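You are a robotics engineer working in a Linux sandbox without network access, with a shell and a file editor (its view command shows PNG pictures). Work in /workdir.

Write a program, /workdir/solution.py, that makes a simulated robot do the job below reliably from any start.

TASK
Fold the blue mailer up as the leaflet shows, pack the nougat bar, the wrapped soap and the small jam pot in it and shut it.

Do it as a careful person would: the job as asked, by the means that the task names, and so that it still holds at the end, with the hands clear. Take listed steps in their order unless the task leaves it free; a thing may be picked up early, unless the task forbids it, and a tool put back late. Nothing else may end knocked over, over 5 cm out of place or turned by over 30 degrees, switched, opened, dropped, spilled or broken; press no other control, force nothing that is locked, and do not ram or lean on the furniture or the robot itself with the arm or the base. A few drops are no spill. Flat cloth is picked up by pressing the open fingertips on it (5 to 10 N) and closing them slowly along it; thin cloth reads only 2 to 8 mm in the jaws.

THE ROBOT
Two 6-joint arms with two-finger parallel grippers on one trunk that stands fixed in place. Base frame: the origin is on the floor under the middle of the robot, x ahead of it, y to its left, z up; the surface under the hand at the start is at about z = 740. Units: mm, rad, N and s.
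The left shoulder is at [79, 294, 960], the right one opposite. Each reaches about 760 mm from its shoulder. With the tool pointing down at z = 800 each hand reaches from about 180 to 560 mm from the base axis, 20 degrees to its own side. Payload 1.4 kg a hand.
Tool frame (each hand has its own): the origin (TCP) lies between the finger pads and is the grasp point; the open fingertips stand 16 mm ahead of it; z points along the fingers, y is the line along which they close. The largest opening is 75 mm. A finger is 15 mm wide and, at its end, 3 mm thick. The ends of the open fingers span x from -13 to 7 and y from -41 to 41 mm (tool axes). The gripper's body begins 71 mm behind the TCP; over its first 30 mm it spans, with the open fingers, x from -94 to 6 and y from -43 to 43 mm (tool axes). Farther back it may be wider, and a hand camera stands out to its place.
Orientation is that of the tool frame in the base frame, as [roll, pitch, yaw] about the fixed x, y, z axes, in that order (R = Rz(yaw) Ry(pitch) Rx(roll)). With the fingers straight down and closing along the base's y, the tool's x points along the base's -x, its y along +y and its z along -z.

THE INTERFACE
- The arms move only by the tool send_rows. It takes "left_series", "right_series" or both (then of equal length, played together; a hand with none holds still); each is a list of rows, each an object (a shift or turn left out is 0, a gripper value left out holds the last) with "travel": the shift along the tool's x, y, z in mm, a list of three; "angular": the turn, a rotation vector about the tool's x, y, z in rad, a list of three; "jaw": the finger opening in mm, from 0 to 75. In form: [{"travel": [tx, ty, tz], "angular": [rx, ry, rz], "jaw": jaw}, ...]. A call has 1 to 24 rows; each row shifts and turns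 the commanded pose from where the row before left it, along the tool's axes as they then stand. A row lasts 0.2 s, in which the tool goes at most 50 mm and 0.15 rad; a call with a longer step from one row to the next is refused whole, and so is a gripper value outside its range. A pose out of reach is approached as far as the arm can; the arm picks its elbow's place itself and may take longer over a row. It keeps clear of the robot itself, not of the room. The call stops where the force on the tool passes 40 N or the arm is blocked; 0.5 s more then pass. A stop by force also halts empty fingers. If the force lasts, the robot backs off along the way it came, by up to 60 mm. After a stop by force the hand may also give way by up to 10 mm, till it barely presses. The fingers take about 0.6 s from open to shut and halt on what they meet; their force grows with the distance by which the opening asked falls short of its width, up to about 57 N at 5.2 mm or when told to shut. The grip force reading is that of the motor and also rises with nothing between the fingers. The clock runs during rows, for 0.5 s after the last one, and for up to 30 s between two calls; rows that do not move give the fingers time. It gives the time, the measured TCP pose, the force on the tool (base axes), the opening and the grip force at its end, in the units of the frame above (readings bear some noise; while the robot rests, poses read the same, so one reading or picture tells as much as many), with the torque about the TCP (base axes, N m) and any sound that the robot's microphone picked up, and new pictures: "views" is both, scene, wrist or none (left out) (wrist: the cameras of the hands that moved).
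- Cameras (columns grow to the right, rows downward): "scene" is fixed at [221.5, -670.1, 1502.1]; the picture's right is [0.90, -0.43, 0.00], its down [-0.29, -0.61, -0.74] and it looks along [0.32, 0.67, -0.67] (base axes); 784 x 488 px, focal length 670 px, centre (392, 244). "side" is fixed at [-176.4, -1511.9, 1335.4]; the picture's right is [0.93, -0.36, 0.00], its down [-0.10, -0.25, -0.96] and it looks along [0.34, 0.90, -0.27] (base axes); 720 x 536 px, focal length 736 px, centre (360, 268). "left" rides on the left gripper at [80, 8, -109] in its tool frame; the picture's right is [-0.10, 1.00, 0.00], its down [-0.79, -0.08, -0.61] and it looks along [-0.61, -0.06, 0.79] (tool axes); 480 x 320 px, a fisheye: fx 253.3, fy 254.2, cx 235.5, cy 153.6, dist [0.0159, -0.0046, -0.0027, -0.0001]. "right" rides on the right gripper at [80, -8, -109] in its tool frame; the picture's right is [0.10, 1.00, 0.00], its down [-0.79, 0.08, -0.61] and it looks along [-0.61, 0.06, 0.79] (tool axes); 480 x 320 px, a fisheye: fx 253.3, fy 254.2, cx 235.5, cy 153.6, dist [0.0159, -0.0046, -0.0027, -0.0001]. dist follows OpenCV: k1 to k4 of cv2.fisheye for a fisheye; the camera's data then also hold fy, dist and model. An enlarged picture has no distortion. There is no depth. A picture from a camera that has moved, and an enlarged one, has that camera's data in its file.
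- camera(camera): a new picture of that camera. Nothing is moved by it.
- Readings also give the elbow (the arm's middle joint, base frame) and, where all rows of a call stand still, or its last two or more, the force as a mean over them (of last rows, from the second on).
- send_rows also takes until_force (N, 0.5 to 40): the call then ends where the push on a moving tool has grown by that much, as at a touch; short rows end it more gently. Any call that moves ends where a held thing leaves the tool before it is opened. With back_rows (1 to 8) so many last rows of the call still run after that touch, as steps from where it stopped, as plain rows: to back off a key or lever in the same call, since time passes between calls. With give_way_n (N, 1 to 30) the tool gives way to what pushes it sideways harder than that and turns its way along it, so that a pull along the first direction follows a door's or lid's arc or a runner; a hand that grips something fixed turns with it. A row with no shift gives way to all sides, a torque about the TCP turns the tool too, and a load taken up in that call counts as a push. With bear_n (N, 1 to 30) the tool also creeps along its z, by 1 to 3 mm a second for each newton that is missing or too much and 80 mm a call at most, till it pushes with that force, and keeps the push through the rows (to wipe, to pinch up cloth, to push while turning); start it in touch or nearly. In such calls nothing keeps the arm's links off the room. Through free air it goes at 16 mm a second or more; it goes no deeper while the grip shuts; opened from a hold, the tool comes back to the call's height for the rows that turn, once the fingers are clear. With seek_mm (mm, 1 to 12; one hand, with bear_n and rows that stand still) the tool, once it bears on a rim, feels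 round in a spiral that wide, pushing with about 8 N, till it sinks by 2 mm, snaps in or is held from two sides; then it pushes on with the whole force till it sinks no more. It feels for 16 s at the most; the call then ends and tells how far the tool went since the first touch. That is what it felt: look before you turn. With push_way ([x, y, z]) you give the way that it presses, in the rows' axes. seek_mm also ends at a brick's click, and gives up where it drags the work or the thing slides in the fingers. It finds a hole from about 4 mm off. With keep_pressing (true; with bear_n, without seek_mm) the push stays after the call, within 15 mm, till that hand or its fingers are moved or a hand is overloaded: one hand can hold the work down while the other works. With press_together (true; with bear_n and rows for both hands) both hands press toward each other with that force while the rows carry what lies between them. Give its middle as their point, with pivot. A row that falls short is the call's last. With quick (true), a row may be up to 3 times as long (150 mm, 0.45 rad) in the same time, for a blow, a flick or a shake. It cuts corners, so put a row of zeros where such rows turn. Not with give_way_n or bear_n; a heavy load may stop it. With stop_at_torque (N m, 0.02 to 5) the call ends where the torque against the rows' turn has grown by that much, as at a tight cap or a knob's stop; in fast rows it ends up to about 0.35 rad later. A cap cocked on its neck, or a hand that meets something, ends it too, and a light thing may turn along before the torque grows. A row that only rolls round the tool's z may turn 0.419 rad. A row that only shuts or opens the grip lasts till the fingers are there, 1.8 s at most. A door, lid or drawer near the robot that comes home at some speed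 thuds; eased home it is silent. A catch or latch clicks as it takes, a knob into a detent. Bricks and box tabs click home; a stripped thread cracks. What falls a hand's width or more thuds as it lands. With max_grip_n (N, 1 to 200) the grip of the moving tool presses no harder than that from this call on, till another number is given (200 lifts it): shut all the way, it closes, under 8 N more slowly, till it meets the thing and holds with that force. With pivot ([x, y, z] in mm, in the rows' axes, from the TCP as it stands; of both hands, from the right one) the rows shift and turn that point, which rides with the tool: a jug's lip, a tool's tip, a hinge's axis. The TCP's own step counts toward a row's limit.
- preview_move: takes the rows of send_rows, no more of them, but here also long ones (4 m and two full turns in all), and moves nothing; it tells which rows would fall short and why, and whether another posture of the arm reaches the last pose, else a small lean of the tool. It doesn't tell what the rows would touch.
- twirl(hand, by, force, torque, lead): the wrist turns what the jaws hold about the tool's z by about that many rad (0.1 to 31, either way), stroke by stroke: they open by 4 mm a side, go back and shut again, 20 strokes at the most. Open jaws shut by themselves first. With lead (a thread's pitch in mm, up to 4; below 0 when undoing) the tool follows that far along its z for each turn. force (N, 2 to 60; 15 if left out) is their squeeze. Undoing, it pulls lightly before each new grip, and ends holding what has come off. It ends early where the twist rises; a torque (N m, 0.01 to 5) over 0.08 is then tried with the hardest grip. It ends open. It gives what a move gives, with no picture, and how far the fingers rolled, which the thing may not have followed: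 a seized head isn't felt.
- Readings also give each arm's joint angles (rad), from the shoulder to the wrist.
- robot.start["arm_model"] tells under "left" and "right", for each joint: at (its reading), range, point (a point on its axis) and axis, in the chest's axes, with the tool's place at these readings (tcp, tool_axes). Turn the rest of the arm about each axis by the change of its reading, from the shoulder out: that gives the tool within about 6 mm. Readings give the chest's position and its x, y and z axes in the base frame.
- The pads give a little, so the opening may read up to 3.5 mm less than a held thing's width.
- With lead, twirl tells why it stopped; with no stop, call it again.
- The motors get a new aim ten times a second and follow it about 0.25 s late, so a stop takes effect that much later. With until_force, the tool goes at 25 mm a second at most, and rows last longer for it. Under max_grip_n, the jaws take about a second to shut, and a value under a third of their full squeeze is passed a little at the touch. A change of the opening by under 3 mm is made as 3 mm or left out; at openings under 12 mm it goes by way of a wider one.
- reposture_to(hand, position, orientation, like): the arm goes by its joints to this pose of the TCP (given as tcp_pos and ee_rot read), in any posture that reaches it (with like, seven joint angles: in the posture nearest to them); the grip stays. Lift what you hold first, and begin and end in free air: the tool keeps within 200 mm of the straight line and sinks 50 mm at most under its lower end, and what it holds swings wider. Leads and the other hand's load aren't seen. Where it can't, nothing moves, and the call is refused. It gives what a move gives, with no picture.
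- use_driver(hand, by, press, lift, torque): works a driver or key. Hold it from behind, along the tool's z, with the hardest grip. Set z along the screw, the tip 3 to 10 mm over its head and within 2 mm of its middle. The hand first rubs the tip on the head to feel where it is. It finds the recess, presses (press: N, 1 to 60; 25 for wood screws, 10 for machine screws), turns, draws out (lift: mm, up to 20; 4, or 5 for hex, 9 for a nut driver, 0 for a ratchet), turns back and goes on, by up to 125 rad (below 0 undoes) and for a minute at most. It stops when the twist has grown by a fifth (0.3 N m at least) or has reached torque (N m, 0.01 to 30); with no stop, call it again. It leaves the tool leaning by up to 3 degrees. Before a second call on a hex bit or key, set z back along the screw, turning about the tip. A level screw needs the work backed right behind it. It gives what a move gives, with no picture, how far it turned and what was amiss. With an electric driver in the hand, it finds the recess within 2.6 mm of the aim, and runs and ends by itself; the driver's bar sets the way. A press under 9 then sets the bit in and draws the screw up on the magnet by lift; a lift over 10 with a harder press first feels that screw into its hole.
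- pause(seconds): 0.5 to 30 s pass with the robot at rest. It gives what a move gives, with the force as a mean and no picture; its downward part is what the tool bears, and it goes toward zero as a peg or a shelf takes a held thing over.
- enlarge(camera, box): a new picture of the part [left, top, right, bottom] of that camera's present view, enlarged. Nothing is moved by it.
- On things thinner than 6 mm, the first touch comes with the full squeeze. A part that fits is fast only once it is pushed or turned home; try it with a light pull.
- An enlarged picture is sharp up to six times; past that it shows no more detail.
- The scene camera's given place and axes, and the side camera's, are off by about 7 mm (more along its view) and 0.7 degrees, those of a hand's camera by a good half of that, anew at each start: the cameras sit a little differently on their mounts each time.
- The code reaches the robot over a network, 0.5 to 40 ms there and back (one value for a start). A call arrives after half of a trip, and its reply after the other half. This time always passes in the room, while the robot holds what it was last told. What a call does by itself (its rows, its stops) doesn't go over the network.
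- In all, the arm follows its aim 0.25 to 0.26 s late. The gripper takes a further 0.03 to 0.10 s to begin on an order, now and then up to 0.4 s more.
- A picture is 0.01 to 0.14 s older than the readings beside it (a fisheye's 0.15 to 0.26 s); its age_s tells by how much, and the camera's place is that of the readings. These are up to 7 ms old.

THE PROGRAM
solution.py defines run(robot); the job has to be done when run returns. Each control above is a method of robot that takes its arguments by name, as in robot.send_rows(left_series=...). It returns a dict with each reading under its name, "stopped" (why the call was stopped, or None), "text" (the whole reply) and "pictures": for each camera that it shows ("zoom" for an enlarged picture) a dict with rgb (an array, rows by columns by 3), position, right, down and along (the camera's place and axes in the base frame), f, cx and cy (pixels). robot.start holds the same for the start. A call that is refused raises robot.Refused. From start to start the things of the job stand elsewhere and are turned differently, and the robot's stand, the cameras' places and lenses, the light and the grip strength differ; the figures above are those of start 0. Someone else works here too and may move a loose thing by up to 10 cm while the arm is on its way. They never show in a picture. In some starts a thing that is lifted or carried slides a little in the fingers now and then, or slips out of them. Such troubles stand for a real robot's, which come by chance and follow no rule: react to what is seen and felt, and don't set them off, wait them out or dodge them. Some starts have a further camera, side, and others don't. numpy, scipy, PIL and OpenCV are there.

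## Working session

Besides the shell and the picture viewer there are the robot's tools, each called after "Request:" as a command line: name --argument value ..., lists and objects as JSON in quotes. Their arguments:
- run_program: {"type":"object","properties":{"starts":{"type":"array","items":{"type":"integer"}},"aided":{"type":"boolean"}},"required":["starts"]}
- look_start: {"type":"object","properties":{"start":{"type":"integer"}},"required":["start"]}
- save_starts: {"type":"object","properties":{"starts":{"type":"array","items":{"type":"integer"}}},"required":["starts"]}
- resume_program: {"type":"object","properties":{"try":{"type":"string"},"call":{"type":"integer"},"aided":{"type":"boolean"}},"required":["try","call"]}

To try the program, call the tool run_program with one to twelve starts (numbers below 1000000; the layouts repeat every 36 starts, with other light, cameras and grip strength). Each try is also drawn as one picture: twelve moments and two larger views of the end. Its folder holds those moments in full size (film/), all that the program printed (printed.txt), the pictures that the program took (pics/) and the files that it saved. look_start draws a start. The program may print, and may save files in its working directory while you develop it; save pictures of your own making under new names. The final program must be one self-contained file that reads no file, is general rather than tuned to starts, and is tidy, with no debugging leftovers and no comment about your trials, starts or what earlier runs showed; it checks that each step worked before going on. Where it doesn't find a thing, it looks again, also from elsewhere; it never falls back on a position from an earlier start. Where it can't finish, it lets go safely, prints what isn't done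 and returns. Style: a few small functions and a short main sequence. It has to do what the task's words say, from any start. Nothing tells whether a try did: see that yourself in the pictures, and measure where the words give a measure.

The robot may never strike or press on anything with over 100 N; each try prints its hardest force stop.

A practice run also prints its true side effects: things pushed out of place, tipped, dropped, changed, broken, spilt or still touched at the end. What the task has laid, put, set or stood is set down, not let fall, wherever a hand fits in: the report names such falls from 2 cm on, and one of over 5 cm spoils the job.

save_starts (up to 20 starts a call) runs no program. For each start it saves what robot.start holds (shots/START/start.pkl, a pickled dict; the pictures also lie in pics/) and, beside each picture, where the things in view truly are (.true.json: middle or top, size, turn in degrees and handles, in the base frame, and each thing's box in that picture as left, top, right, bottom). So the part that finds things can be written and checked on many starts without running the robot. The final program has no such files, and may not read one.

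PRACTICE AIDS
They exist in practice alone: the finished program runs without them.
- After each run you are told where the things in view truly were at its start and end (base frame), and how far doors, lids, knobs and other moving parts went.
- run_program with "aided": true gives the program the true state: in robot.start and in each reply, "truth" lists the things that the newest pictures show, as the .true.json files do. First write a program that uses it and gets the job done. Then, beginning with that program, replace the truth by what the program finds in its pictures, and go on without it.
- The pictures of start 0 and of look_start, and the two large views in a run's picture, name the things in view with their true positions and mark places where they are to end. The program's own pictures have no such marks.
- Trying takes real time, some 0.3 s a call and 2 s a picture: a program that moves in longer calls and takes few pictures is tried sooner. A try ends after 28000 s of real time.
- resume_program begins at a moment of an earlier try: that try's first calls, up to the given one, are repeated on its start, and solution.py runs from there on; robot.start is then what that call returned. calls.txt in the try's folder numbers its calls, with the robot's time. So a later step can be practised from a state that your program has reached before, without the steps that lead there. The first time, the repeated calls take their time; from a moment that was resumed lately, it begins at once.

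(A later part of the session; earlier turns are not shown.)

```bash
cd /workdir; cat src/a_geom.py src/b_vision.py
```

```text
"""Folds the blue mailer, packs the nougat bar, the soap and the jam pot in it and shuts it.

Lengths are in mm, angles in degrees (joints in rad) and poses are 4 x 4 matrices. The mailer's frame
has its origin in the middle of the base panel, U toward the lid, V to the left and Z up.
"""
import re
from collections import namedtuple
from contextlib import suppress

import cv2
import numpy as np
from numpy.linalg import norm
from scipy.spatial.transform import Rotation

LEFT, RIGHT = 'left', 'right'
SIDE = {LEFT: 1, RIGHT: -1}
OTHER = {LEFT: RIGHT, RIGHT: LEFT}
U, V, Z = np.eye(3)
TABLE = 740.
CARD = 2.5


class Stuck(Exception):
    """A step of the job could not be done."""


# ---------------------------------------------------------------- poses

def vec(*values):
    return np.array(values, float)


def sin(angle):
    return np.sin(np.radians(angle))


def cos(angle):
    return np.cos(np.radians(angle))


def heading(way):
    return np.degrees(np.arctan2(way[1], way[0]))


def rot(axis, angle):
    return cv2.Rodrigues(axis * np.radians(angle))[0]


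def rotvec(turn):
    return Rotation.from_matrix(turn[:3, :3]).as_rotvec()


def pose(turn=np.eye(3), place=(0, 0, 0)):
    result = np.eye(4)
    result[:3, :3], result[:3, 3] = turn, place
    return result


def shift(x=0, y=0, z=0):
    return pose(place=(x, y, z))


def inv(frame):
    return pose(frame[:3, :3].T, -frame[:3, :3].T @ frame[:3, 3])


def apply(frame, points):
    return np.asarray(points, float) @ frame[:3, :3].T + frame[:3, 3]


def about(point, axis, angle):
    turn = rot(axis, angle)
    return pose(turn, point - turn @ point)


def twist(frame):
    """A small pose as six numbers: the turn as mm of arc at 200 mm, and the shift."""
    return np.r_[200 * rotvec(frame), frame[:3, 3]]


def untwist(x):
    return pose(cv2.Rodrigues(x[:3] / 200)[0], x[3:6])


def blend(a, b, part):
    step = twist(inv(a) @ b)
    return a @ untwist(step * part)


def steps_between(a, b, step, turn):
    x = twist(inv(a) @ b)
    return max(1, int(np.ceil(max(norm(x[3:]) / step, np.degrees(norm(x[:3]) / 200) / turn))))


def on_table(x, y, yaw):
    return pose(rot(Z, yaw), (x, y, TABLE + CARD / 2))


def least_squares(residual, x, rounds):
    """Gauss-Newton; gives the solution and its information matrix."""
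    for _ in range(rounds):
        r = residual(x)
        jac = np.stack([(residual(x + .01 * d) - r) / .01 for d in np.eye(len(x))], 1)
        x = x - np.linalg.lstsq(jac, r, rcond=None)[0]
    return x, jac.T @ jac


# ---------------------------------------------------------------- the mailer's shape

def mailer_panels():
    """name: (parent, a point of the crease, the crease's axis, outline), all as in the flat blank."""
    panels = {
        'base': (None, None, None, [(-56.5, -93.3), (56.5, -93.3), (56.5, 93.3), (-56.5, 93.3)]),
        'front': ('base', -56.5 * U, V, [(-56.5, -91), (-56.5, 91), (-117.7, 91), (-117.7, 10), (-111, 8),
                                         (-107.5, 0), (-111, -8), (-117.7, -10), (-117.7, -91)]),
        'back': ('base', 56.5 * U, -V, [(56.5, -91), (117.7, -91), (117.7, 91), (56.5, 91)]),
        'lid': ('back', 117.7 * U, -V, [(117.7, -82), (227.5, -82), (227.5, 82), (117.7, 82)]),
        'tuck': ('lid', 227.5 * U, -V, [(227.5, -78), (262, -78), (270, -76), (277, -71), (281, -64), (282.5, -57),
                                        (282.5, 57), (281, 64), (277, 71), (270, 76), (262, 78), (227.5, 78)])}
    ear = [(60.3, 89.9), (115.3, 89.9), (113.5, 118), (100, 143.3), (64, 143.3), (60.3, 139.5)]
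    for hand, s in SIDE.items():
        for name, parent, crease, outline in (
                ('front ear', 'front', 89.9, [(-u, v) for u, v in ear]),
                ('back ear', 'back', 89.9, ear),
                ('outer', 'base', 93.3, [(-56.5, 93.3), (56.5, 93.3), (58, 98), (58, 154.3), (-58, 154.3), (-58, 98)]),
                ('top', hand + ' outer', 154.3, [(-54, 154.3), (54, 154.3), (54, 161.1), (-54, 161.1)]),
                ('inner', hand + ' top', 161.1, [(-54, 161.1), (54, 161.1), (51, 221.3), (-51, 221.3)]),
                ('wing', 'lid', 82, [(121, 82), (221, 82), (202.5, 135), (167, 135), (147, 122.5), (132, 108.5),
                                     (124, 96)])):
            panels[f'{hand} {name}'] = (parent, s * crease * V, s * U, [(u, s * v) for u, v in outline])
    return panels


PANELS = mailer_panels()


def panel_frames(folds):
    """Where each panel of the flat blank gets to when the creases are folded by these angles."""
    frames = {'base': np.eye(4)}
    for name, (parent, point, axis, _) in PANELS.items():
        if parent:
            frames[name] = frames[parent] @ about(point, axis, folds[name]) if name in folds else frames[parent]
    return frames


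def panel(name, **folds):
    return panel_frames(folds)[name]


def inside(outline, points):
    a = np.asarray(outline, float)
    b = np.roll(a, -1, 0)
    x, y = points[:, :1], points[:, 1:2]
    crossing = a[:, 0] + (b[:, 0] - a[:, 0]) * (y - a[:, 1]) / (b[:, 1] - a[:, 1] + 1e-12)
    return (((a[:, 1] > y) != (b[:, 1] > y)) & (x < crossing)).sum(1) % 2 == 1


def edge_points():
    """Points along all outlines: their panel, place, outward way and whether the card is cut there."""
    owner, places, ways = [], [], []
    for index, (*_, outline) in enumerate(PANELS.values()):
        corners = np.c_[outline, np.zeros(len(outline))]
        for a, b in zip(corners, np.roll(corners, -1, 0)):
            count = int(norm(b - a) // 5)
            out = np.cross(b - a, Z) / norm(b - a)
            out = -out if inside(outline, ((a + b) / 2 + .3 * out)[None])[0] else out
            owner += [index] * count
            places += [a + (b - a) * (k + .5) / count for k in range(count)]
            ways += [out] * count
    places, ways = np.array(places), np.array(ways)
    joined = np.any([inside(outline, places + .8 * ways) for *_, outline in PANELS.values()], 0)
    return np.array(owner), places, ways, ~joined


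EDGE_PANEL, EDGE_PLACE, EDGE_OUT, EDGE_CUT = edge_points()


# ---------------------------------------------------------------- seeing the mailer

def camera_pose(picture):
    return pose(np.stack([picture['right'], picture['down'], picture['along']], 1), picture['position'])


def project(picture, camera, points):
    x, y, z = np.moveaxis(apply(inv(camera), points), -1, 0)
    if picture.get('model') == 'fisheye':
        r = np.maximum(np.hypot(x, y), 1e-9)
        t = np.arctan2(r, z)
        scale = t * np.polyval([*picture['dist'][::-1], 1], t * t) / r
    else:
        scale = 1 / np.maximum(z, 1e-3)
    return np.stack([picture['cx'] + picture['f'] * x * scale,
                     picture['cy'] + picture.get('fy', picture['f']) * y * scale], -1)


def smooth(picture, sigma=.6):
    return cv2.GaussianBlur(picture['rgb'].astype('f4'), (0, 0), sigma)


def sample(image, pixels):
    pixels = np.asarray(pixels, 'f4') - .5
    return cv2.remap(image, pixels[..., 0], pixels[..., 1], cv2.INTER_LINEAR, borderMode=cv2.BORDER_REPLICATE)


def in_picture(image, pixels):
    return np.all((pixels > 2) & (pixels < vec(*image.shape[1::-1]) - 2), -1)


def blueness(colours):
    return (colours[..., 2] - colours[..., 0]) / (colours.sum(-1) + 30)


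def plan_view(picture, camera, corner, shape, cell, height):
    """The picture laid on a level grid (rows along y, columns along x), and where it covers the grid."""
    x, y = np.meshgrid(corner[0] + cell * np.arange(shape[1]), corner[1] + cell * np.arange(shape[0]))
    points = np.stack([x, y, np.full(shape, TABLE + height)], -1)
    pixels = project(picture, camera, points)
    rays = points - camera[:3, 3]
    seen = (rays @ camera[:3, 2] > .3 * norm(rays, axis=-1)) & in_picture(picture['rgb'], pixels)
    return sample(smooth(picture), pixels), seen


def find_blank(views, yaws):
    """The rough pose of the flat blank, by matching its silhouette with the blue in the pictures."""
    corner, cell = vec(-150, -850), 5
    evidence = np.zeros((300, 240), 'f4')
    for picture, camera in views:
        colours, seen = plan_view(picture, camera, corner, evidence.shape, cell, CARD)
        evidence += seen * ((blueness(colours) > .1) * 1. - (blueness(colours) < -.08))
    matches = []
    for yaw in yaws:
        shape = np.zeros((133, 133), 'u1')
        for *_, outline in PANELS.values():
            cv2.fillPoly(shape, [np.int32((outline @ rot(Z, yaw)[:2, :2].T / cell + 66) * 16)], 1, shift=4)
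        template = np.float32(2. * shape - cv2.dilate(shape, np.ones((9, 9), 'u1')))
        _, score, _, place = cv2.minMaxLoc(cv2.matchTemplate(evidence, template, cv2.TM_CCORR))
        matches.append((score / shape.sum(), *(corner + cell * (vec(*place) + 66)), yaw))
    score, *best = max(matches)
    return on_table(*best) if score > .15 else None


def follow_mailer(picture, camera, box, folds):
    """The level pose near box at which the mailer's silhouette covers the most blue and the least wood."""
    blue = blueness(smooth(picture)[2::4, 2::4])
    evidence, rim = (blue > .1) * 1. - (blue < -.08), on_panels(folds, EDGE_PANEL, EDGE_PLACE)

    def score(box):
        shape, pixels = np.zeros(evidence.shape, 'u1'), np.int32(project(picture, camera, apply(box, rim)) * 4)
        for index in range(len(PANELS)):
            cv2.fillPoly(shape, [pixels[EDGE_PANEL == index]], 1, shift=4)
        return evidence[shape > 0].sum()

    for step in 40, 40, 30, 20, 20, 15, 10, 10, 7, 5, 3:
        box = max((box @ pose(rot(Z, turn * step / 3), (u * step, v * step, 0))
                   for u in (0, -1, 1) for v in (0, -1, 1) for turn in (0, -1, 1)), key=score)
    return box


def first_hit(frames, eye, points):
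    """For the ray from the eye to each point, the part of that way at which it first meets a panel."""
    nearest = np.full(len(points), np.inf)
    for name, frame in frames.items():
        start = apply(inv(frame), eye)
        way = apply(inv(frame), points) - start
        part = -start[2] / (way[:, 2] + 1e-9)
        hit = (part > 0) & inside(PANELS[name][3], start + way * part[:, None])
        nearest = np.where(hit, np.minimum(nearest, part), nearest)
    return nearest


def on_panels(folds, owner, points):
    frames = np.array(list(panel_frames(folds).values()))[owner]
    return np.einsum('nij,nj->ni', frames[:, :3, :3], points) + frames[:, :3, 3]


def visible_edges(picture, view, folds):
    """The edge points at which a blue face is seen to end on its brown cut or on the background."""
    frames, eye = panel_frames(folds), view[:3, 3]
    ray = np.array([apply(inv(frame), eye) for frame in frames.values()])[EDGE_PANEL] - EDGE_PLACE
    distance = norm(ray, axis=1)
    points = EDGE_PLACE + np.sign(ray[:, 2:]) * Z * CARD / 2
    places = on_panels(folds, EDGE_PANEL, points)
    cut_pixels = CARD * (ray * EDGE_OUT).sum(1) / distance ** 2 * picture['f']
    alone = np.isinf(first_hit(frames, eye, on_panels(folds, EDGE_PANEL, points + 5 * EDGE_OUT)))
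    return points, ((abs(ray[:, 2]) > .15 * distance) & (first_hit(frames, eye, places) > 1 - 1 / distance)
                    & (alone | EDGE_CUT & (cut_pixels > 1.3)) & ((places - eye) @ view[:3, 2] > .4 * distance)
                    & in_picture(picture['rgb'], project(picture, view, places)))


def find_edges(image, pixels, outward, reach):
    """Along each outward line, the nearest clear change from blue to a warm colour."""
    offsets = np.arange(-reach - 2.5, reach + 2.51, .5)
    lines = pixels[:, None] + outward[:, None] * offsets[:, None]
    colours = sample(image, lines)
    blue, valid = blueness(colours), in_picture(image, lines)
    beyond = np.minimum(blue[:, 7:-3], blue[:, 10:])
    clear = (blue[:, :-10] > .07) & (beyond < np.minimum(.02, blue[:, :-10] - .12)) & valid[:, :-10] & valid[:, 10:]
    score = clear * np.minimum(blue[:, 3:-7] - blue[:, 7:-3], 1) * (1 - .6 * abs(offsets[5:-5]) / reach)
    best = score.argmax(1)
    level = np.take_along_axis(colours[..., 2] - colours[..., 0], best[:, None] + np.arange(11), 1)
    level = np.minimum.accumulate(level, 1)
    share = (level - level[:, -1:]) / (level[:, :1] - level[:, -1:] + 1e-6)
    return pixels + outward * (offsets[best] + .5 * (share.sum(1) - .5))[:, None], score.max(1) > .03


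def fit_mailer(picture, view, folds, spread, loose, reaches=(18, 12, 8, 5, 3, 3)):
    """Refines the camera's pose in the mailer's frame and the loose folds, by the edges in one picture.

    spread says how far the mailer's pose may be off (as a twist), loose the same for each fold.
    Gives the number of edge points that agree, the view, the folds and the view's information matrix.
    """
    image, names, x = smooth(picture), list(loose), np.zeros(6 + len(loose))

    def state(x):
        return view @ untwist(x), {**folds, **{n: folds.get(n, 0) + d for n, d in zip(names, x[6:])}}

    def pixels(x, owner, points):
        camera, angles = state(x)
        return project(picture, camera, on_panels(angles, owner, points))

    for reach in reaches:
        points, seen = visible_edges(picture, *state(x))
        owner, points, out = EDGE_PANEL[seen], points[seen], EDGE_OUT[seen]
        if len(points) < 25:
            return 0, view, folds, None
        here = pixels(x, owner, points)
        normal = (pixels(x, owner, points + np.cross(out, Z)) - here)[:, ::-1] * (1, -1)
        normal *= np.sign(((pixels(x, owner, points + out) - here) * normal).sum(1))[:, None]
        normal /= norm(normal, axis=1)[:, None] + 1e-9
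        targets, found = find_edges(image, here, normal, reach)

        def error(x):
            return ((pixels(x, owner, points) - targets) * normal).sum(1)[found]

        def prior(x):
            return np.r_[twist(view @ inv(state(x)[0])) / spread, x[6:] / vec(*loose.values())]

        for _ in range(3):
            weight = 1 / np.hypot(1, error(x) / max(.6, reach / 5)) ** 1.5
            x, information = least_squares(lambda x: np.r_[weight * error(x), 2 * prior(x)], x, 1)
    return (abs(error(x)) < 1).sum(), *state(x), information[:6, :6]


def find_tips(picture, camera, opening):
    """How far the fingertips, seen against the blue card, lie from their nominal places (tool axes)."""
    blue, found = blueness(smooth(picture, 1)), []
    tips = np.array([(5, s * (opening / 2 + 1.5), 13.6) for s in (-1, 1)])
    for column, row in project(picture, camera, tips).astype(int):
        left, top = max(0, column - 55), max(0, row - 55)
        window = blue[top:row + 75, left:column + 55]
        dark = np.uint8(window < .55 * np.median(window[:12]))
        labels = cv2.connectedComponents(cv2.morphologyEx(dark, cv2.MORPH_OPEN, np.ones((3, 3), 'u1')))[1]
        if not labels[-1].any():
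            return None
        rows, columns = np.nonzero(labels == np.bincount(labels[-1])[1:].argmax() + 1)
        found.append((left + columns[rows < rows.min() + 5].mean() + .5, top + rows.min()))

    def error(x):
        return (project(picture, camera, tips + x) - found).ravel()

    offset = least_squares(error, np.zeros(3), 3)[0]
    return offset if abs(error(offset)).max() < 3 and norm(offset) < 14 else None
```

```bash
cd /workdir; cat src/c_robot.py
```

```text
# ---------------------------------------------------------------- the arms

TIP = vec(-1.5, 0, 16)
SAG = np.radians([0, .06, 0, .46, .3, 0])
GIVE = SAG + 1 / vec(200, 280, 240, 20, 14, 10)
FLAW_SPREAD = np.r_[200 * np.radians([.5, .7, .7, 3, 2, 4]), [1] * 3, [6] * 3, [1.4] * 3, [10] * 3]
SIX = [0, 1, 3, 4, 5, 6]
STRAIGHT_ELBOW = .42


class Blocked(Stuck):
    """A move was stopped by force."""


def read_pose(reply, hand):
    return pose(Rotation.from_euler('xyz', reply[hand + '_ee_rot']).as_matrix(), reply[hand + '_tcp_pos'])


def read_joints(reply, hand):
    return np.array(reply[hand + '_joint angles'])[SIX]


def facing(way, camera_side):
    """The tool's axes with the fingers along way and the camera toward camera_side."""
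    z = way / norm(way)
    y = np.cross(z, camera_side) / norm(np.cross(z, camera_side))
    return np.stack([np.cross(y, z), y, z], 1)


def leaning(azimuth, lean=0, tilt=0, roll=0):
    """The tool's axes, pointing down and by lean toward azimuth, with the camera behind."""
    return rot(Z, azimuth) @ rot(V, -lean) @ rot(U, tilt) @ rot(Z, roll) @ facing(-Z, -U)


def tool_at(axes, place, point=TIP):
    """The tool's pose that brings its point to the place."""
    return pose(axes, np.asarray(place, float) - axes @ point)


def fingertip(side, opening):
    return TIP + side * opening / 2 * V


class Arm:
    """An arm's kinematics, the flaws of its readings (joints, camera, shoulder) and its present aim."""

    def __init__(self, start, hand):
        model, chest = start['arm_model'][hand], np.array(start['chest position'])
        self.rest, self.limits = np.array(model['at'])[SIX], np.array(model['range'])[SIX]
        self.limits[2, 0] = STRAIGHT_ELBOW
        self.points, self.axes = np.array(model['point'])[SIX] + chest, np.array(model['axis'])[SIX]
        self.axes /= norm(self.axes, axis=1)[:, None]
        self.tool = pose(Rotation.from_matrix(np.array(model['tool_axes']).T).as_matrix(), model['tcp'] + chest)
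        self.hand, self.flaws, self.tip_offset = hand, np.zeros(18), np.zeros(3)
        self.mount = inv(read_pose(start, hand)) @ camera_pose(start['pictures'][hand])
        self.goal, self.sent, self.push = read_pose(start, hand), read_pose(start, hand), np.zeros(3)

    def forward(self, joints):
        """The tool's pose, and a point and the way of each joint's axis."""
        frame, points, axes = np.eye(4), [], []
        for point, axis, angle in zip(self.points, self.axes, np.degrees(joints - self.rest)):
            points.append(apply(frame, point))
            axes.append(frame[:3, :3] @ axis)
            frame = frame @ about(point, axis, angle)
        return frame @ self.tool, np.array(points), np.array(axes)

    def inverse(self, target, joints):
        for _ in range(30):
            tool, points, axes = self.forward(joints)
            error = np.r_[target[:3, 3] - tool[:3, 3], 200 * rotvec(target @ inv(tool))]
            if norm(error) < .05:
                break
            jac = np.vstack([np.cross(axes, tool[:3, 3] - points).T, 200 * axes.T])
            change = np.linalg.solve(jac.T @ jac + 25 * np.eye(6), jac.T @ error)
            joints = np.clip(joints + change * min(1, .5 / (abs(change).max() + 1e-9)), *self.limits.T)
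        return joints, norm(error)

    def sagged(self, joints):
        """The joints' angles with the wrist's bending under the hand's weight."""
        tool, points, axes = self.forward(joints)
        moment = .7 * apply(tool, (-44, 0, -100)) + .35 * points[5] + .45 * points[4] - 1.5 * points
        return joints + SAG * (np.cross(moment, -9.81e-3 * Z) * axes).sum(1)

    def true_camera(self, sagged, carried, flaws):
        wrist = self.forward(sagged + flaws[:6] / 200)[0]
        shoulder = shift(*self.points[0]) @ untwist(flaws[12:]) @ shift(*-self.points[0])
        return shoulder @ wrist @ carried @ untwist(flaws[6:12])

    def true_tool(self, joints, read=None):
        carried = self.mount if read is None else inv(self.forward(joints)[0]) @ read @ self.mount
        return self.true_camera(self.sagged(joints), carried, self.flaws) @ inv(self.mount) @ shift(*self.tip_offset)

    def command(self, goal, push, joints):
        """The pose to ask for so that the tool truly is at the goal and pushes there with that force."""
        asked = goal
        for _ in range(3):
            joints, miss = self.inverse(asked, joints)
            tool, points, axes = self.forward(joints)
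            asked = goal @ inv(self.true_tool(joints)) @ tool
        torques = np.cross(axes, apply(tool, TIP) - points) @ push / 1000
        return self.forward(joints + GIVE * torques)[0] @ inv(tool) @ asked, joints, miss

    def bearing(self, place):
        return heading(place[:2] - self.points[0, :2])

    def ease(self, goals):
        """How far these poses keep from the joints' ends and from the trunk; below 0 they are out of reach."""
        joints, worst = vec(-np.radians(self.bearing(goals[0][:3, 3])), 1, 1.2, .5, 1.57, 0), 1
        for goal in goals:
            _, joints, miss = self.command(goal, np.zeros(3), joints)
            room = min(apply(goal, (0, 0, -240))[0] - 125, (goal @ self.mount)[0, 3] - 170)
            worst = min(worst, room / 150, abs(joints[:, None] - self.limits).min() - miss / 50)
        return worst


class Bot:
    """The robot, with what it knows of the mailer: its pose (box) and the angles of its creases (folds)."""

    def __init__(self, robot):
        self.robot, self.reply = robot, robot.start
        self.arms = {hand: Arm(robot.start, hand) for hand in SIDE}
        self.box, self.folds, self.clicks = np.eye(4), {}, 0

    def opening(self, hand):
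        return self.reply[hand + '_grip_width']

    def measured(self, hand):
        return self.arms[hand].true_tool(read_joints(self.reply, hand), read_pose(self.reply, hand))

    def aim(self, hand):
        """The hand's present aim in the mailer's frame."""
        return inv(self.box) @ self.arms[hand].goal

    def move(self, hand, *goals, **how):
        """Like go, with the poses in the mailer's frame."""
        self.go(hand, *[self.box @ goal for goal in goals], **how)

    def go(self, hand, *goals, jaw=None, push=(0, 0, 0), step=40, turn=7, **options):
        """Moves through true poses; jaw is one opening or one for each pose, push a force in the mailer's axes."""
        arm, way = self.arms[hand], []
        goals, push = goals or [arm.goal], self.box[:3, :3] @ push
        jaws = np.broadcast_to(np.array(jaw, float), len(goals))
        for k, goal in enumerate(goals):
            count = max(steps_between(arm.goal, goal, step, turn), 1 + (not way and norm(push - arm.push) > 1))
            for part in np.arange(1, count + 1) / count:
                way.append((blend(arm.goal, goal, part), jaws[k] * part + jaws[max(k - 1, 0)] * (1 - part)))
            arm.goal = goal
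        ticks, joints = [], read_joints(self.reply, hand)
        for k, (goal, opening) in enumerate(way):
            force = arm.push + (push - arm.push) * min(1, (k + 1) / min(len(way), 3))
            asked, joints, _ = arm.command(goal, force, joints)
            ticks.append((asked, opening))
        arm.push = push
        self.send(hand, ticks, options)

    def send(self, hand, ticks, options, again=2):
        """Sends commanded poses with their openings, and goes on after a stop that was not by force."""
        arm, other, played, rows = self.arms[hand], self.arms[OTHER[hand]], [], []
        while ticks and len(rows) < 24:
            target, opening = ticks[0]
            count = steps_between(arm.sent, target, 49, 8.3)
            played.append((blend(arm.sent, target, 1 / count), opening))
            step, arm.sent = inv(arm.sent) @ played[-1][0], played[-1][0]
            rows.append({'travel': step[:3, 3].tolist(), 'angular': rotvec(step).tolist()})
            if not np.isnan(opening):
                rows[-1]['jaw'] = float(np.clip(opening, 0, 75))
            ticks = ticks[count == 1:]
        self.reply = self.robot.send_rows(**{hand + '_series': rows}, **options)
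        text, stopped = self.reply['text'], self.reply['stopped']
        self.clicks += sum(line.count('click') for line in text.splitlines() if line.startswith('heard'))
        if stopped or 'out of reach' in text:
            arm.sent = read_pose(self.reply, hand)
            ticks = played[int(re.findall(r'row (\d+)', stopped or '')[0]) - 1 if 'row' in str(stopped) else -1:] + ticks
            again -= 1
        if stopped:
            held, other.sent = other.sent, read_pose(self.reply, other.hand)
            if 'left the tool' not in stopped:
                for each in arm, other:
                    each.goal, each.push = self.measured(each.hand), np.zeros(3)
                raise Blocked(f'the {hand} hand met something')
            self.send(other.hand, [(held, np.nan)], {}, 0)
        if ticks and again >= 0:
            self.send(hand, ticks, options, again)

    def park(self, hand, **how):
        self.go(hand, tool_at(leaning(20 * SIDE[hand], 10), (290, SIDE[hand] * 400, 950)), **how)

    def photograph(self, hand):
        """A picture from the hand's camera, with that camera's true pose."""
        self.reply = self.robot.pause(seconds=.5)
        arm, joints = self.arms[hand], read_joints(self.reply, hand)
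        picture = self.robot.camera(camera=hand)['pictures'][hand]
        carried = inv(arm.forward(joints)[0]) @ camera_pose(picture)
        return picture, arm.true_camera(arm.sagged(joints), carried, arm.flaws)

    def look(self, hand, loose={}, slack=5):
        """Brings the mailer's pose and the loose folds up to date from the hand's camera."""
        picture, camera = self.photograph(hand)
        box, spread = on_table(*self.box[:2, 3], heading(self.box[:, 0])), vec(2, 2, 2 * slack, slack, slack, 1.5)
        starts = [(box, self.folds)] + [(box, {**self.folds, name: self.folds.get(name, 0) + s * loose[name]})
                                        for name in loose for s in (-1, 1) if loose[name] >= 8]
        starts.append((follow_mailer(picture, camera, box, self.folds), self.folds))
        count, view, folds, _ = max((fit_mailer(picture, inv(box) @ camera, folds, spread, loose)
                                     for box, folds in starts), key=lambda fit: fit[0])
        if count >= 35:
            self.box, self.folds = camera @ inv(view), folds
        return count >= 35


# ---------------------------------------------------------------- calibration

def measure_blank(bot, hand, sights):
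    """Fits the flat blank in the hand's picture and adds that sight to the list."""
    picture, camera = bot.photograph(hand)
    arm, joints = bot.arms[hand], read_joints(bot.reply, hand)
    found = find_blank([(picture, camera)], heading(bot.box[:, 0]) + np.arange(-24, 25, 2))
    count, view, _, information = max((fit_mailer(picture, inv(box) @ camera, {}, np.full(6, 100), {})
                                       for box in (bot.box, found) if box is not None), key=lambda fit: fit[0])
    if count >= 60:
        doubt = .4 * np.linalg.inv(information) + np.diag([.6] * 3 + [.7] * 3) ** 2
        carried = inv(arm.forward(joints)[0]) @ camera_pose(picture)
        sights.append((hand, arm.sagged(joints), carried, view, np.linalg.cholesky(np.linalg.inv(doubt)).T))


def solve_flaws(bot, sights):
    """Finds the blank's pose and both arms' flaws from all sights; gives the worst sight's misfit."""
    def unpack(x):
        return on_table(x[0], x[1], x[2] / 3), {LEFT: x[3:21], RIGHT: x[21:]}

    def residual(x):
        box, flaws = unpack(x)
        misfits = [weight @ twist(inv(box @ view) @ bot.arms[hand].true_camera(sagged, carried, flaws[hand]))
                   for hand, sagged, carried, view, weight in sights]
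        return np.concatenate([x[3:] / np.tile(FLAW_SPREAD, 2)] + misfits)

    x = np.r_[bot.box[:2, 3], 3 * heading(bot.box[:, 0]), bot.arms[LEFT].flaws, bot.arms[RIGHT].flaws]
    x = least_squares(residual, x, 2)[0]
    bot.box, flaws = unpack(x)
    for hand in SIDE:
        bot.arms[hand].flaws = flaws[hand]
    return norm(residual(x)[36:].reshape(-1, 6), axis=1).max(initial=0)


def first_in_reach(arm, goals):
    return next((goal for goal in goals if arm.ease([goal]) > .08), None)


def measure_tips(bot, hand):
    """Brings the fingertips so near the blank that they show against it, and finds their true places."""
    arm, behind = bot.arms[hand], apply(bot.box, (0, 30 * SIDE[hand], 0))
    ray = TIP - arm.mount[:3, 3]
    for height in 50, 40, 60:
        turns = [leaning(arm.bearing(behind), lean) for lean in range(0, 45, 5)]
        goal = first_in_reach(arm, [tool_at(axes, behind + axes @ ray * height / (axes[2] @ ray)) for axes in turns])
        if goal is not None:
            bot.go(hand, goal, jaw=75)
            bot.reply = bot.robot.pause(seconds=.5)
            picture = bot.robot.enlarge(camera=hand, box=[150, 90, 330, 170])['pictures']['zoom']
            offset = find_tips(picture, inv(read_pose(bot.reply, hand)) @ camera_pose(picture), bot.opening(hand))
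            if offset is not None:
                arm.tip_offset = offset
                return True
    return False


def survey_blank(bot, hand, sights):
    """Looks at the blank in several postures; tells whether the sights agree."""
    arm = bot.arms[hand]
    middle = apply(bot.box, (20, np.clip(150 * SIDE[hand] - bot.box[1, 3], -60, 60), 0))
    for lean, tilt, roll, height in ((10, 0, 0, 170), (10, 20, 70, 120), (35, 0, 60, 130), (40, -15, -10, 90),
                                     (30, 10, -70, 130), (0, -20, -70, 110), (0, 0, 0, 80)):
        turns = [leaning(arm.bearing(middle), lean + extra, tilt, roll) for extra in sorted(range(-30, 50, 5), key=abs)]
        goal = first_in_reach(arm, [pose(axes, middle + height * (Z - axes[:, 2] * (1, 1, 0))) for axes in turns])
        if goal is not None:
            bot.go(hand, goal, jaw=75)
            measure_blank(bot, hand, sights)
            if solve_flaws(bot, sights) > 9:
                return False
    return sum(sight[0] == hand for sight in sights) >= 5 and measure_tips(bot, hand)


def calibrate(bot):
    """Learns where the hands truly are, with the flat blank as the target; starts anew if that was moved."""
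    views = [(picture, camera_pose(picture)) for picture in bot.robot.start['pictures'].values()]
    for _ in range(3):
        found, sights = find_blank(views, range(-90, 91, 3)), []
        if found is not None:
            bot.box = found
            for hand in SIDE:
                measure_blank(bot, hand, sights)
            solve_flaws(bot, sights)
            bot.park(LEFT)
            if survey_blank(bot, RIGHT, sights):
                bot.park(RIGHT)
                if survey_blank(bot, LEFT, sights):
                    bot.park(LEFT)
                    return
        for hand in SIDE:
            bot.arms[hand].flaws = np.zeros(18)
            bot.go(hand, tool_at(leaning(-20 * SIDE[hand]), (320, SIDE[hand] * 170, 950)))
        views = [bot.photograph(hand) for hand in SIDE]
    raise Stuck('the flat mailer was not found')
```

```bash
cd /workdir; cat src/d_fold.py
```

```text
# ---------------------------------------------------------------- front and back walls

PINCH_V = -25
FINGER = np.array([(x, s * y, z) for z, y, xs in ((16, 3, (5, -8)), (5, 4.5, (6, -17)), (-5, 6, (6.5, -25)),
                                                  (-15, 7.5, (7, -34)), (-25, 9, (8, -45)), (-37, 13, (9, -60)))
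                   for x in xs for s in (1, -1)], float)


def up(height):
    return shift(z=height)


def sweep(start, end, step):
    return np.linspace(start, end, int(abs(end - start) / step) + 2)[1:]


def shut(bot, hand, **how):
    """Closes the fingers where they are and gives the opening."""
    grip = bot.aim(hand)
    bot.move(hand, up(1) @ grip, up(.5) @ grip, grip, jaw=0, **how)
    return bot.opening(hand)


def pry_pose(tilt, opening=72, back=0):
    """One fingertip on the base just inside the front crease, the other beyond the front wall's edge."""
    return tool_at(rot(V, tilt) @ facing(-Z, -V), (-47 - back, PINCH_V, CARD / 2), fingertip(-1, opening))


def slide_into_reach(bot):
    """Slides the blank a little, away from the goods and the leaflet, if its front wall is hard to reach."""
    arm, old = bot.arms[RIGHT], apply(bot.box, EDGE_PLACE)
    needed = up(45) @ pry_pose(-14), pry_pose(-14), pry_pose(34)
    changes = [(x, y, turn) for x in (0, -25, 25, 50) for y in range(0, -181, -30) for turn in range(-40, 41, 10)]
    best, box = -np.inf, bot.box
    for x, y, turn in sorted(changes, key=lambda change: norm(vec(*change) * (1, 1, 4))):
        moved = shift(x, y) @ bot.box @ pose(rot(Z, turn))
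        new = apply(moved, EDGE_PLACE)
        left_edge = np.where(abs(new[:, :1] - old[:, 0]) < 25, old[:, 1], -70).max(1)
        if (best < .1 and new[:, 0].max() < max(old[:, 0].max() + 10, 600) and new[:, 0].min() > old[:, 0].min() - 30
                and (new[:, 1] < left_edge + 3).all()):
            best, box = max((best, box), (arm.ease([moved @ goal for goal in needed]), moved), key=lambda pair: pair[0])
    if not np.allclose(box, bot.box):
        spots = [tool_at(leaning(arm.bearing(bot.box[:3, 3]), 10), apply(bot.box, (u, v, CARD / 2)))
                 for u in (-15, 40) for v in (0, -55)]
        spot = inv(bot.box) @ max(spots, key=lambda spot: arm.ease([spot, box @ inv(bot.box) @ spot]))
        bot.move(RIGHT, up(60) @ spot, up(5) @ spot, jaw=70)
        bot.move(RIGHT, spot, step=2, push=-10 * Z)
        bot.box = box
        bot.move(RIGHT, spot, step=10, turn=3, push=-10 * Z)
        bot.move(RIGHT, up(60) @ spot, step=20)


def hover_at_front(bot):
    """Comes over the front wall and looks until the blank is found right under the hand."""
    for _ in range(4):
        bot.move(RIGHT, up(45) @ pry_pose(-2), jaw=72)
        before = bot.box
        if not bot.look(RIGHT, {'front': 8}):
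            bot.move(RIGHT, shift(0, -40, 150) @ pry_pose(-15))
            bot.look(RIGHT, {'front': 8})
        elif norm(twist(inv(before) @ bot.box)) < 20:
            return
        slide_into_reach(bot)
    raise Stuck('the front wall was not found')


def pry_front(bot, press):
    """Holds the base down with one finger while the other catches the front wall's edge and tips it up."""
    bot.move(RIGHT, up(4) @ pry_pose(-2), jaw=72)
    bot.move(RIGHT, pry_pose(-2), step=2, push=-press * Z)
    bot.move(RIGHT, *[pry_pose(-2, back=-k) for k in (.2, .4, .6)], jaw=0, max_grip_n=10, push=-press * Z)
    width = bot.opening(RIGHT)
    bot.move(RIGHT, *[pry_pose(tilt, width, 36 - width / 2) for tilt in sweep(0, 32, 5)], push=-press * Z)
    bot.go(RIGHT, jaw=75, push=-press * Z, max_grip_n=200)
    bot.folds['front'] = bot.folds.get('front', 0) * .6 + 12


def front_grip(angle, height, v=PINCH_V, skew=0):
    """The fingers on both faces of the front wall, with their tips so high above its crease."""
    return panel('front', front=angle) @ tool_at(rot(Z, skew) @ facing(U, -V), (-56.5 - height, v, 0))


def pinch_front(bot):
    """Gets one finger under the half-raised front wall and lifts it upright between both."""
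    lean, rest = 14, bot.folds['front']

    def edge(angle):
        return apply(panel('front', front=angle), (-117.7, PINCH_V, -CARD / 2))

    depth = (edge(rest)[2] - .75) / cos(lean)

    def width(angle):
        return depth * cos(lean + angle) / sin(lean + angle) + CARD

    def fork(angle, extra=0):
        return tool_at(rot(V, -lean) @ facing(-Z, -V), edge(angle), fingertip(1, width(angle) + extra) - depth * Z)

    bot.move(RIGHT, shift(-7, 0, 30) @ fork(rest, 8), shift(-7, 0, 1) @ fork(rest, 8), jaw=min(75, width(rest) + 8))
    bot.move(RIGHT, fork(rest, 4), step=4)
    bot.move(RIGHT, *map(fork, np.linspace(rest, rest + 3, 5)), jaw=0, max_grip_n=12, push=-5 * Z)
    bot.move(RIGHT, *map(fork, sweep(rest + 3, rest + 13, 3)), push=-5 * Z)
    bot.move(RIGHT, *map(fork, sweep(rest + 13, 90 - lean, 6)), jaw=0, max_grip_n=200, push=-6 * Z)
    bot.move(RIGHT, front_grip(88, 63 - depth), push=-4 * Z)
    bot.folds['front'] = 87
    if 1.5 < bot.opening(RIGHT) < 4.5 and bot.look(RIGHT, {'front': 2}):
        u, v, _ = apply(inv(bot.box @ panel('front', **bot.folds)) @ bot.measured(RIGHT), TIP)
        return -56.5 - u, v
    bot.go(RIGHT, jaw=50)
    bot.folds['front'] = rest


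def take_front_wall(bot):
    """Ends with the front wall upright in the right hand; gives the grip's height and place along it."""
    press = 25
    slide_into_reach(bot)
    for _ in range(8):
        hover_at_front(bot)
        try:
            if bot.folds['front'] < 17:
                pry_front(bot, press)
            elif grip := pinch_front(bot):
                return grip
        except Blocked:
            press -= 4
            bot.go(RIGHT, jaw=75, max_grip_n=200)
    raise Stuck('the front wall could not be raised')


def crease_walls(bot, grip):
    """Hangs the blank from its front wall; the left hand takes a back ear and overbends both walls."""
    hinge = pose(rot(Z, 20) @ rot(U, 35), (300, -80, 980)) @ shift(56.5)
    bot.move(RIGHT, up(60) @ front_grip(85, *grip), up(220) @ front_grip(62, *grip),
             inv(bot.box) @ hinge @ front_grip(62, *grip), step=25, turn=6)
    hanging = 28
    bot.box = hinge @ about(-56.5 * U, V, 62 - hanging)

    def ear_grip(v=100):
        return tool_at(facing(-V, -U), (88, v, 0))

    bot.move(LEFT, ear_grip(200), jaw=70)
    bot.move(LEFT, ear_grip(), step=25)
    if not 1.3 < shut(bot, LEFT) < 4.5:
        raise Stuck('the back ear was not caught')

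    def bent(front, back=0, v=100):
        return about(-56.5 * U, V, hanging - front) @ panel('back', back=back) @ ear_grip(v)

    bot.move(LEFT, *map(bent, sweep(hanging, 148, 7)))
    bot.move(LEFT, *map(bent, sweep(148, 15, 7)))
    bot.move(LEFT, *[bent(15, angle) for angle in sweep(0, 160, 7)])
    bot.robot.pause(seconds=4)
    bot.move(LEFT, *[bent(15, angle) for angle in sweep(160, 80, 7)], bent(28, 70))
    bot.go(LEFT, jaw=60)
    bot.move(LEFT, bent(28, 70, 190))
    bot.park(LEFT)


def lay_down(bot, grip, place):
    """Sets the blank down there and holds it by the upright front wall, clear of the left ears."""
    bot.box = place
    bot.move(RIGHT, up(150) @ front_grip(62, *grip), up(40) @ front_grip(70, *grip), up(2) @ front_grip(88, *grip),
             step=20)
    bot.move(RIGHT, front_grip(75, *grip), front_grip(62, *grip), jaw=36)
    bot.move(RIGHT, front_grip(62, 100, -55, 25))
    bot.folds = {'front': 57, 'back': 66}
    if not bot.look(RIGHT, {'front': 8, 'back': 8, 'lid': 4}, slack=10):
        raise Stuck('the blank was not found after laying it down')
    angle = bot.folds['front']
    bot.move(RIGHT, *[front_grip(angle + 2, height, -55, 25) for height in (80, 50, 33)], jaw=30, step=20)
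    bot.move(RIGHT, *[front_grip(angle + more, 33, -55, 25) for more in (4, 6, 8, 10)], jaw=0)
    if not 1.3 < bot.opening(RIGHT) < 4.5:
        raise Stuck('the front wall was not caught again')
    bot.move(RIGHT, front_grip(90, 33, -55, 25), push=-4 * Z)
    bot.box, bot.folds['front'] = place, 90
    bot.move(RIGHT, front_grip(90, 33, -55, 25), step=15, push=-10 * Z)


# ---------------------------------------------------------------- ears

def rod(side, azimuth, pitch):
    """The tool's axes with the shut fingers reaching in from that side, turned by azimuth toward the lid."""
    return facing(vec(sin(azimuth) * cos(pitch), -side * cos(azimuth) * cos(pitch), -sin(pitch)),
                  vec(-cos(azimuth), -side * sin(azimuth), 0))


def front_ear_path(side):
    """The shut fingers sweep the front ear round until it nearly lies on the front wall."""
    axes = facing(vec(.18, -.84 if side > 0 else .36, -1), side * V)
    wall, path = panel('front', front=90), []
    finger = (FINGER - TIP) @ axes.T @ wall[:3, :3]
    finger = finger[finger[:, 0] > -22]
    for angle in (-25, 0, 20, 40, 60, 80, 100, 120, 135, 150, 160, 168, 174):
        normal = vec(0, -side * sin(angle), cos(angle))
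        touch = vec(-91.5, side * (89.9 + 38 * cos(angle)), 38 * sin(angle)) - normal * CARD / 2
        path.append(tool_at(axes, apply(wall, touch - finger[(finger @ normal).argmax()] * (0, 1, 1))))
    return path


def back_ear_path(side, wall):
    azimuth, pitch, height = (46, 40, 24) if side > 0 else (80, 56, 30)
    way = ((0, -22, 172), (0, -16, 124), (.05, 2, 127), (.2, 20, 122), (.5, 34, 106), (.75, 37, 86), (.9, 29, 64),
           (1, 18, 55), (1, 10, 52), (1, 5, 52))
    return [tool_at(rod(side, 25 + part * (azimuth - 25), 32 + part * (pitch - 32)),
                    apply(panel('back', back=wall), (56.5 + height, side * v, off))) for part, off, v in way]


def fold_ears(bot, hand):
    """Overbends both ears of the hand's side so that they stay turned in."""
    side = SIDE[hand]
    front, back = front_ear_path(side), back_ear_path(side, bot.folds['back'])
    walls = {'back': 4, 'lid': 3}
    bot.move(hand, shift(0, side * 40, 90) @ front[0], jaw=0)
    bot.look(hand, walls)
    bot.move(hand, shift(0, side * 10, 30) @ front[0], front[0])
    bot.move(hand, *front[1:-3], step=15)
    bot.move(hand, *front[-3:], front[-1], push=-4 * U)
    bot.move(hand, front[-5], front[-7], shift(0, side * 20, 70) @ front[-7])
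    bot.folds[hand + ' front ear'] = 87
    bot.move(hand, shift(-30, side * 40, 90) @ back[0])
    bot.look(hand, {**walls, hand + ' front ear': 5})
    back = back_ear_path(side, bot.folds['back'] - 2 * (side > 0))
    bot.move(hand, *back[:2])
    bot.move(hand, *back[2:], step=15)
    bot.move(hand, back[-3], shift(-10, side * 10, 70) @ back[-3])
    bot.folds[hand + ' back ear'] = 87


def notch_pose(u=0, height=47):
    """The left hand's shut fingers lie across the upper edges of both left ears."""
    return tool_at(rod(1, 20, 12), (u, 73, height))


def press_ears(bot):
    """Pressing on the left ears pulls the front and back walls upright; the right hand lets go."""
    bot.move(LEFT, shift(0, 10, 10) @ notch_pose(38, 96), notch_pose(38, 96))
    bot.move(LEFT, notch_pose(38, 63), step=12, push=-6 * Z)
    bot.move(LEFT, notch_pose(30, 61), notch_pose(20, 57), notch_pose(10, 52), notch_pose(), step=6, push=-8 * Z)
    bot.move(LEFT, notch_pose(0, 47.5), push=-18 * Z)
    grip = bot.aim(RIGHT)
    bot.go(RIGHT, jaw=40)
    bot.move(RIGHT, grip @ up(-50), shift(0, -60, 40) @ grip @ up(-50))
    bot.folds.update({'front': 90, 'back': 91, 'lid': 0})


def astride_axes(side, tilt, lean):
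    return rot(U, -side * tilt) @ rot(V, -lean) @ facing(-Z, -U)


def at_ears(side, v, height):
    return tool_at(astride_axes(side, 0, 38), (7, side * v, height))


def pinch_ears(bot):
    """Eases the left hand till the walls lean out a little, then the right hand clamps both right ears."""
    change = up(6)
    bot.move(RIGHT, shift(-60, -90, 20) @ bot.aim(RIGHT), tool_at(leaning(0, 25), (-45, -185, 120)),
             tool_at(leaning(90), (-45, -185, 120)), tool_at(leaning(90), (-5, -140, 95)))
    for _ in range(6):
        bot.move(LEFT, change @ bot.aim(LEFT), push=-3 * Z)
        bot.look(RIGHT, {'front': 3, 'back': 3, 'lid': 3, 'right front ear': 5, 'right back ear': 5}, slack=3)
        front, back = bot.folds['front'], bot.folds['back']
        if 84 < min(front, back) and max(front, back) < 88.7:
            break
        change = shift(np.clip((front - back) / 2, -2, 2), 0, np.clip((front + back - 173) / 4, -3, 3))
    grip = at_ears(-1, 89.9, 11)
    bot.move(RIGHT, tool_at(leaning(90), (-60, -150, 110)), shift(-52, -40, 100) @ grip, shift(-40, 0, 80) @ grip,
             shift(-30, 0, 53) @ grip, jaw=44)
    bot.move(RIGHT, up(3) @ grip, step=15)
    bot.move(RIGHT, up(2) @ grip, up(1) @ grip, grip, jaw=0)
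    if not 1.3 < bot.opening(RIGHT) < 4.5:
        raise Stuck('the right ears were not caught')
    bot.folds.update({'right front ear': 90, 'right back ear': 90})
    rod_pose = bot.aim(LEFT)
    bot.move(LEFT, up(5) @ rod_pose, up(45) @ rod_pose, shift(-20, 80, 75) @ rod_pose)


# ---------------------------------------------------------------- side walls

def astride(side, height, opening=9):
    """One finger on each face of the side wall."""
    return tool_at(astride_axes(side, 0, 30), (-8, side * (94.5 - opening / 2), height))


def caliper(side, fold, low=32):
    """One fingertip backs the upright outer wall, the other holds the inner wall at that fold."""
    along = np.interp(fold, (90, 150), (45, 51))
    inner = (vec(93.3 - 6.8 * sin(fold / 2), 61 + 6.8 * cos(fold / 2)) + along * vec(-sin(fold), cos(fold))
             + CARD / 2 * vec(cos(fold), sin(fold)))
    span = vec(94.6, low) - inner
    v, z = inner + span / 2
    return tool_at(astride_axes(side, -heading(span), 30), (-8, side * v, z)), norm(span)


def raise_side(bot, hand, place):
    """The other hand lifts the box and lowers this side's flap onto the fingers, which push it up and over."""
    side, holder = SIDE[hand], OTHER[hand]
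    over, width = caliper(side, 70)
    hold, lift = bot.aim(holder), up(25) @ about(-side * 93.3 * V, side * U, 14)

    def finger(v, z, opening=0):
        return tool_at(over[:3, :3], (-8, side * v, z), fingertip(-side, opening))

    bot.go(hand, place @ lift @ at_ears(side, 190, 100), jaw=0)
    bot.move(holder, lift @ hold, inv(bot.box) @ place @ lift @ hold, step=25)
    bot.box = place
    bot.move(hand, *[lift @ at_ears(side, v, height) for v, height in ((130, 24), (84, 24), (84, 24), (130, 30))])
    bot.move(hand, finger(255, 135), finger(260, 55), finger(185, 57))
    bot.move(holder, hold, step=15, push=-5 * Z)
    bot.folds.update({hand + ' outer': 28, hand + ' top': 5, hand + ' inner': 5})
    bot.move(hand, finger(152, 88), finger(120, 98, width / 2), finger(95, 106, width), jaw=(0, width / 2, width), step=20)
    bot.move(hand, finger(72, 105, width), finger(56, 94, width), over, step=15)


def sink_till_click(bot, hand, goals):
    """Goes down through the poses until the push gets firm; tells whether there was a click on the way."""
    clicks = bot.clicks
    for goal in goals:
        bot.move(hand, goal)
        if bot.clicks >= clicks + 2 or bot.reply[hand + '_contact_force'][2] > 18:
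            break
    return bot.clicks >= clicks + 2


def press_tabs(bot, hand):
    """Strokes the inner wall down into its slots and, if its tabs don't both click, presses on its top."""
    side = SIDE[hand]
    bot.move(hand, astride(side, 22), jaw=16)
    bot.move(hand, *[astride(side, height) for height in (22, 21.5, 21, 20.5, 20)], jaw=0, max_grip_n=10)
    home = sink_till_click(bot, hand, [astride(side, height) for height in (18, 16.5, 15, 13, 11)])
    bot.move(hand, astride(side, 19), astride(side, 20), astride(side, 21), astride(side, 76), jaw=22, max_grip_n=200)
    if not home:
        bot.move(hand, *[astride(side, height, 13) for height in (75, 73, 71, 69)], jaw=0)
        sink_till_click(bot, hand, [astride(side, height, 13) for height in (65, 63.5, 62, 60, 58, 55)])
        bot.move(hand, astride(side, 80, 11))


def lock_side(bot, hand):
    """Rolls the inner wall down, squeezes it flat on the ears and presses its tabs into their slots."""
    side, clicks = SIDE[hand], bot.clicks
    rolls, widths = zip(*[caliper(side, fold, np.interp(fold, (90, 150), (32, 13))) for fold in (90, 105, 120, 135, 148)])
    bot.move(hand, *rolls, jaw=widths)
    widths = 38, 32, 25, 18, 11
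    bot.move(hand, *[astride(side, 9 + k, width - 2) for k, width in enumerate(widths)], jaw=widths)
    bot.move(hand, *[astride(side, height) for height in (13.5, 14, 14.5)], jaw=0)
    bot.folds.update({'front': 88, 'back': 88, **{f'{hand} {name}': 90 for name in
                                                  ('front ear', 'back ear', 'outer', 'top', 'inner')}})
    if not 6.5 < bot.opening(hand) < 11:
        raise Stuck(f'the {hand} wall did not roll over')
    for _ in range(3):
        press_tabs(bot, hand)
        if bot.clicks > clicks:
            return
        bot.move(hand, astride(side, 78), astride(side, 76), astride(side, 40), jaw=26)
    raise Stuck(f'the tabs of the {hand} wall did not click')


def hold_side(bot, hand):
    side = SIDE[hand]
    bot.move(hand, *[astride(side, height) for height in (80, 78, 50, 26)], jaw=26)
    bot.move(hand, *[astride(side, height) for height in (25, 24.5, 24)], jaw=0)
    if not 6.5 < bot.opening(hand) < 11:
        raise Stuck(f'the {hand} wall was not caught')


def release_side(bot, hand):
    grip = bot.aim(hand)
    bot.move(hand, up(1) @ grip, up(2) @ grip, up(3) @ grip, shift(-15, 0, 70) @ grip,
             shift(-10, SIDE[hand] * 90, 100) @ grip, jaw=28)


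def carry(bot, hand, place):
    """The hand that holds a side wall takes the tray there."""
    grip = bot.aim(hand)
    bot.move(hand, up(6) @ grip, inv(bot.box) @ place @ up(6) @ grip, step=25, turn=5)
    bot.box = place
    bot.move(hand, grip, push=-4 * Z)


def fold_tray(bot):
    """Steps 2 to 5 of the leaflet; ends with the left wall in the left hand."""
    x = 395 + np.clip(bot.box[0, 3] - 450, 0, 15)
    grip = take_front_wall(bot)
    crease_walls(bot, grip)
    lay_down(bot, grip, on_table(x, -280, -12))
    fold_ears(bot, LEFT)
    press_ears(bot)
    fold_ears(bot, RIGHT)
    pinch_ears(bot)
    raise_side(bot, LEFT, on_table(x - 10, -175, -25))
    lock_side(bot, LEFT)
    hold_side(bot, LEFT)
    release_side(bot, RIGHT)
    raise_side(bot, RIGHT, on_table(x + 5, -175, -10))
    lock_side(bot, RIGHT)
    bot.move(RIGHT, shift(-30, -120) @ astride(-1, 160))
    bot.park(RIGHT)
    carry(bot, LEFT, on_table(x, -185, -40))
```

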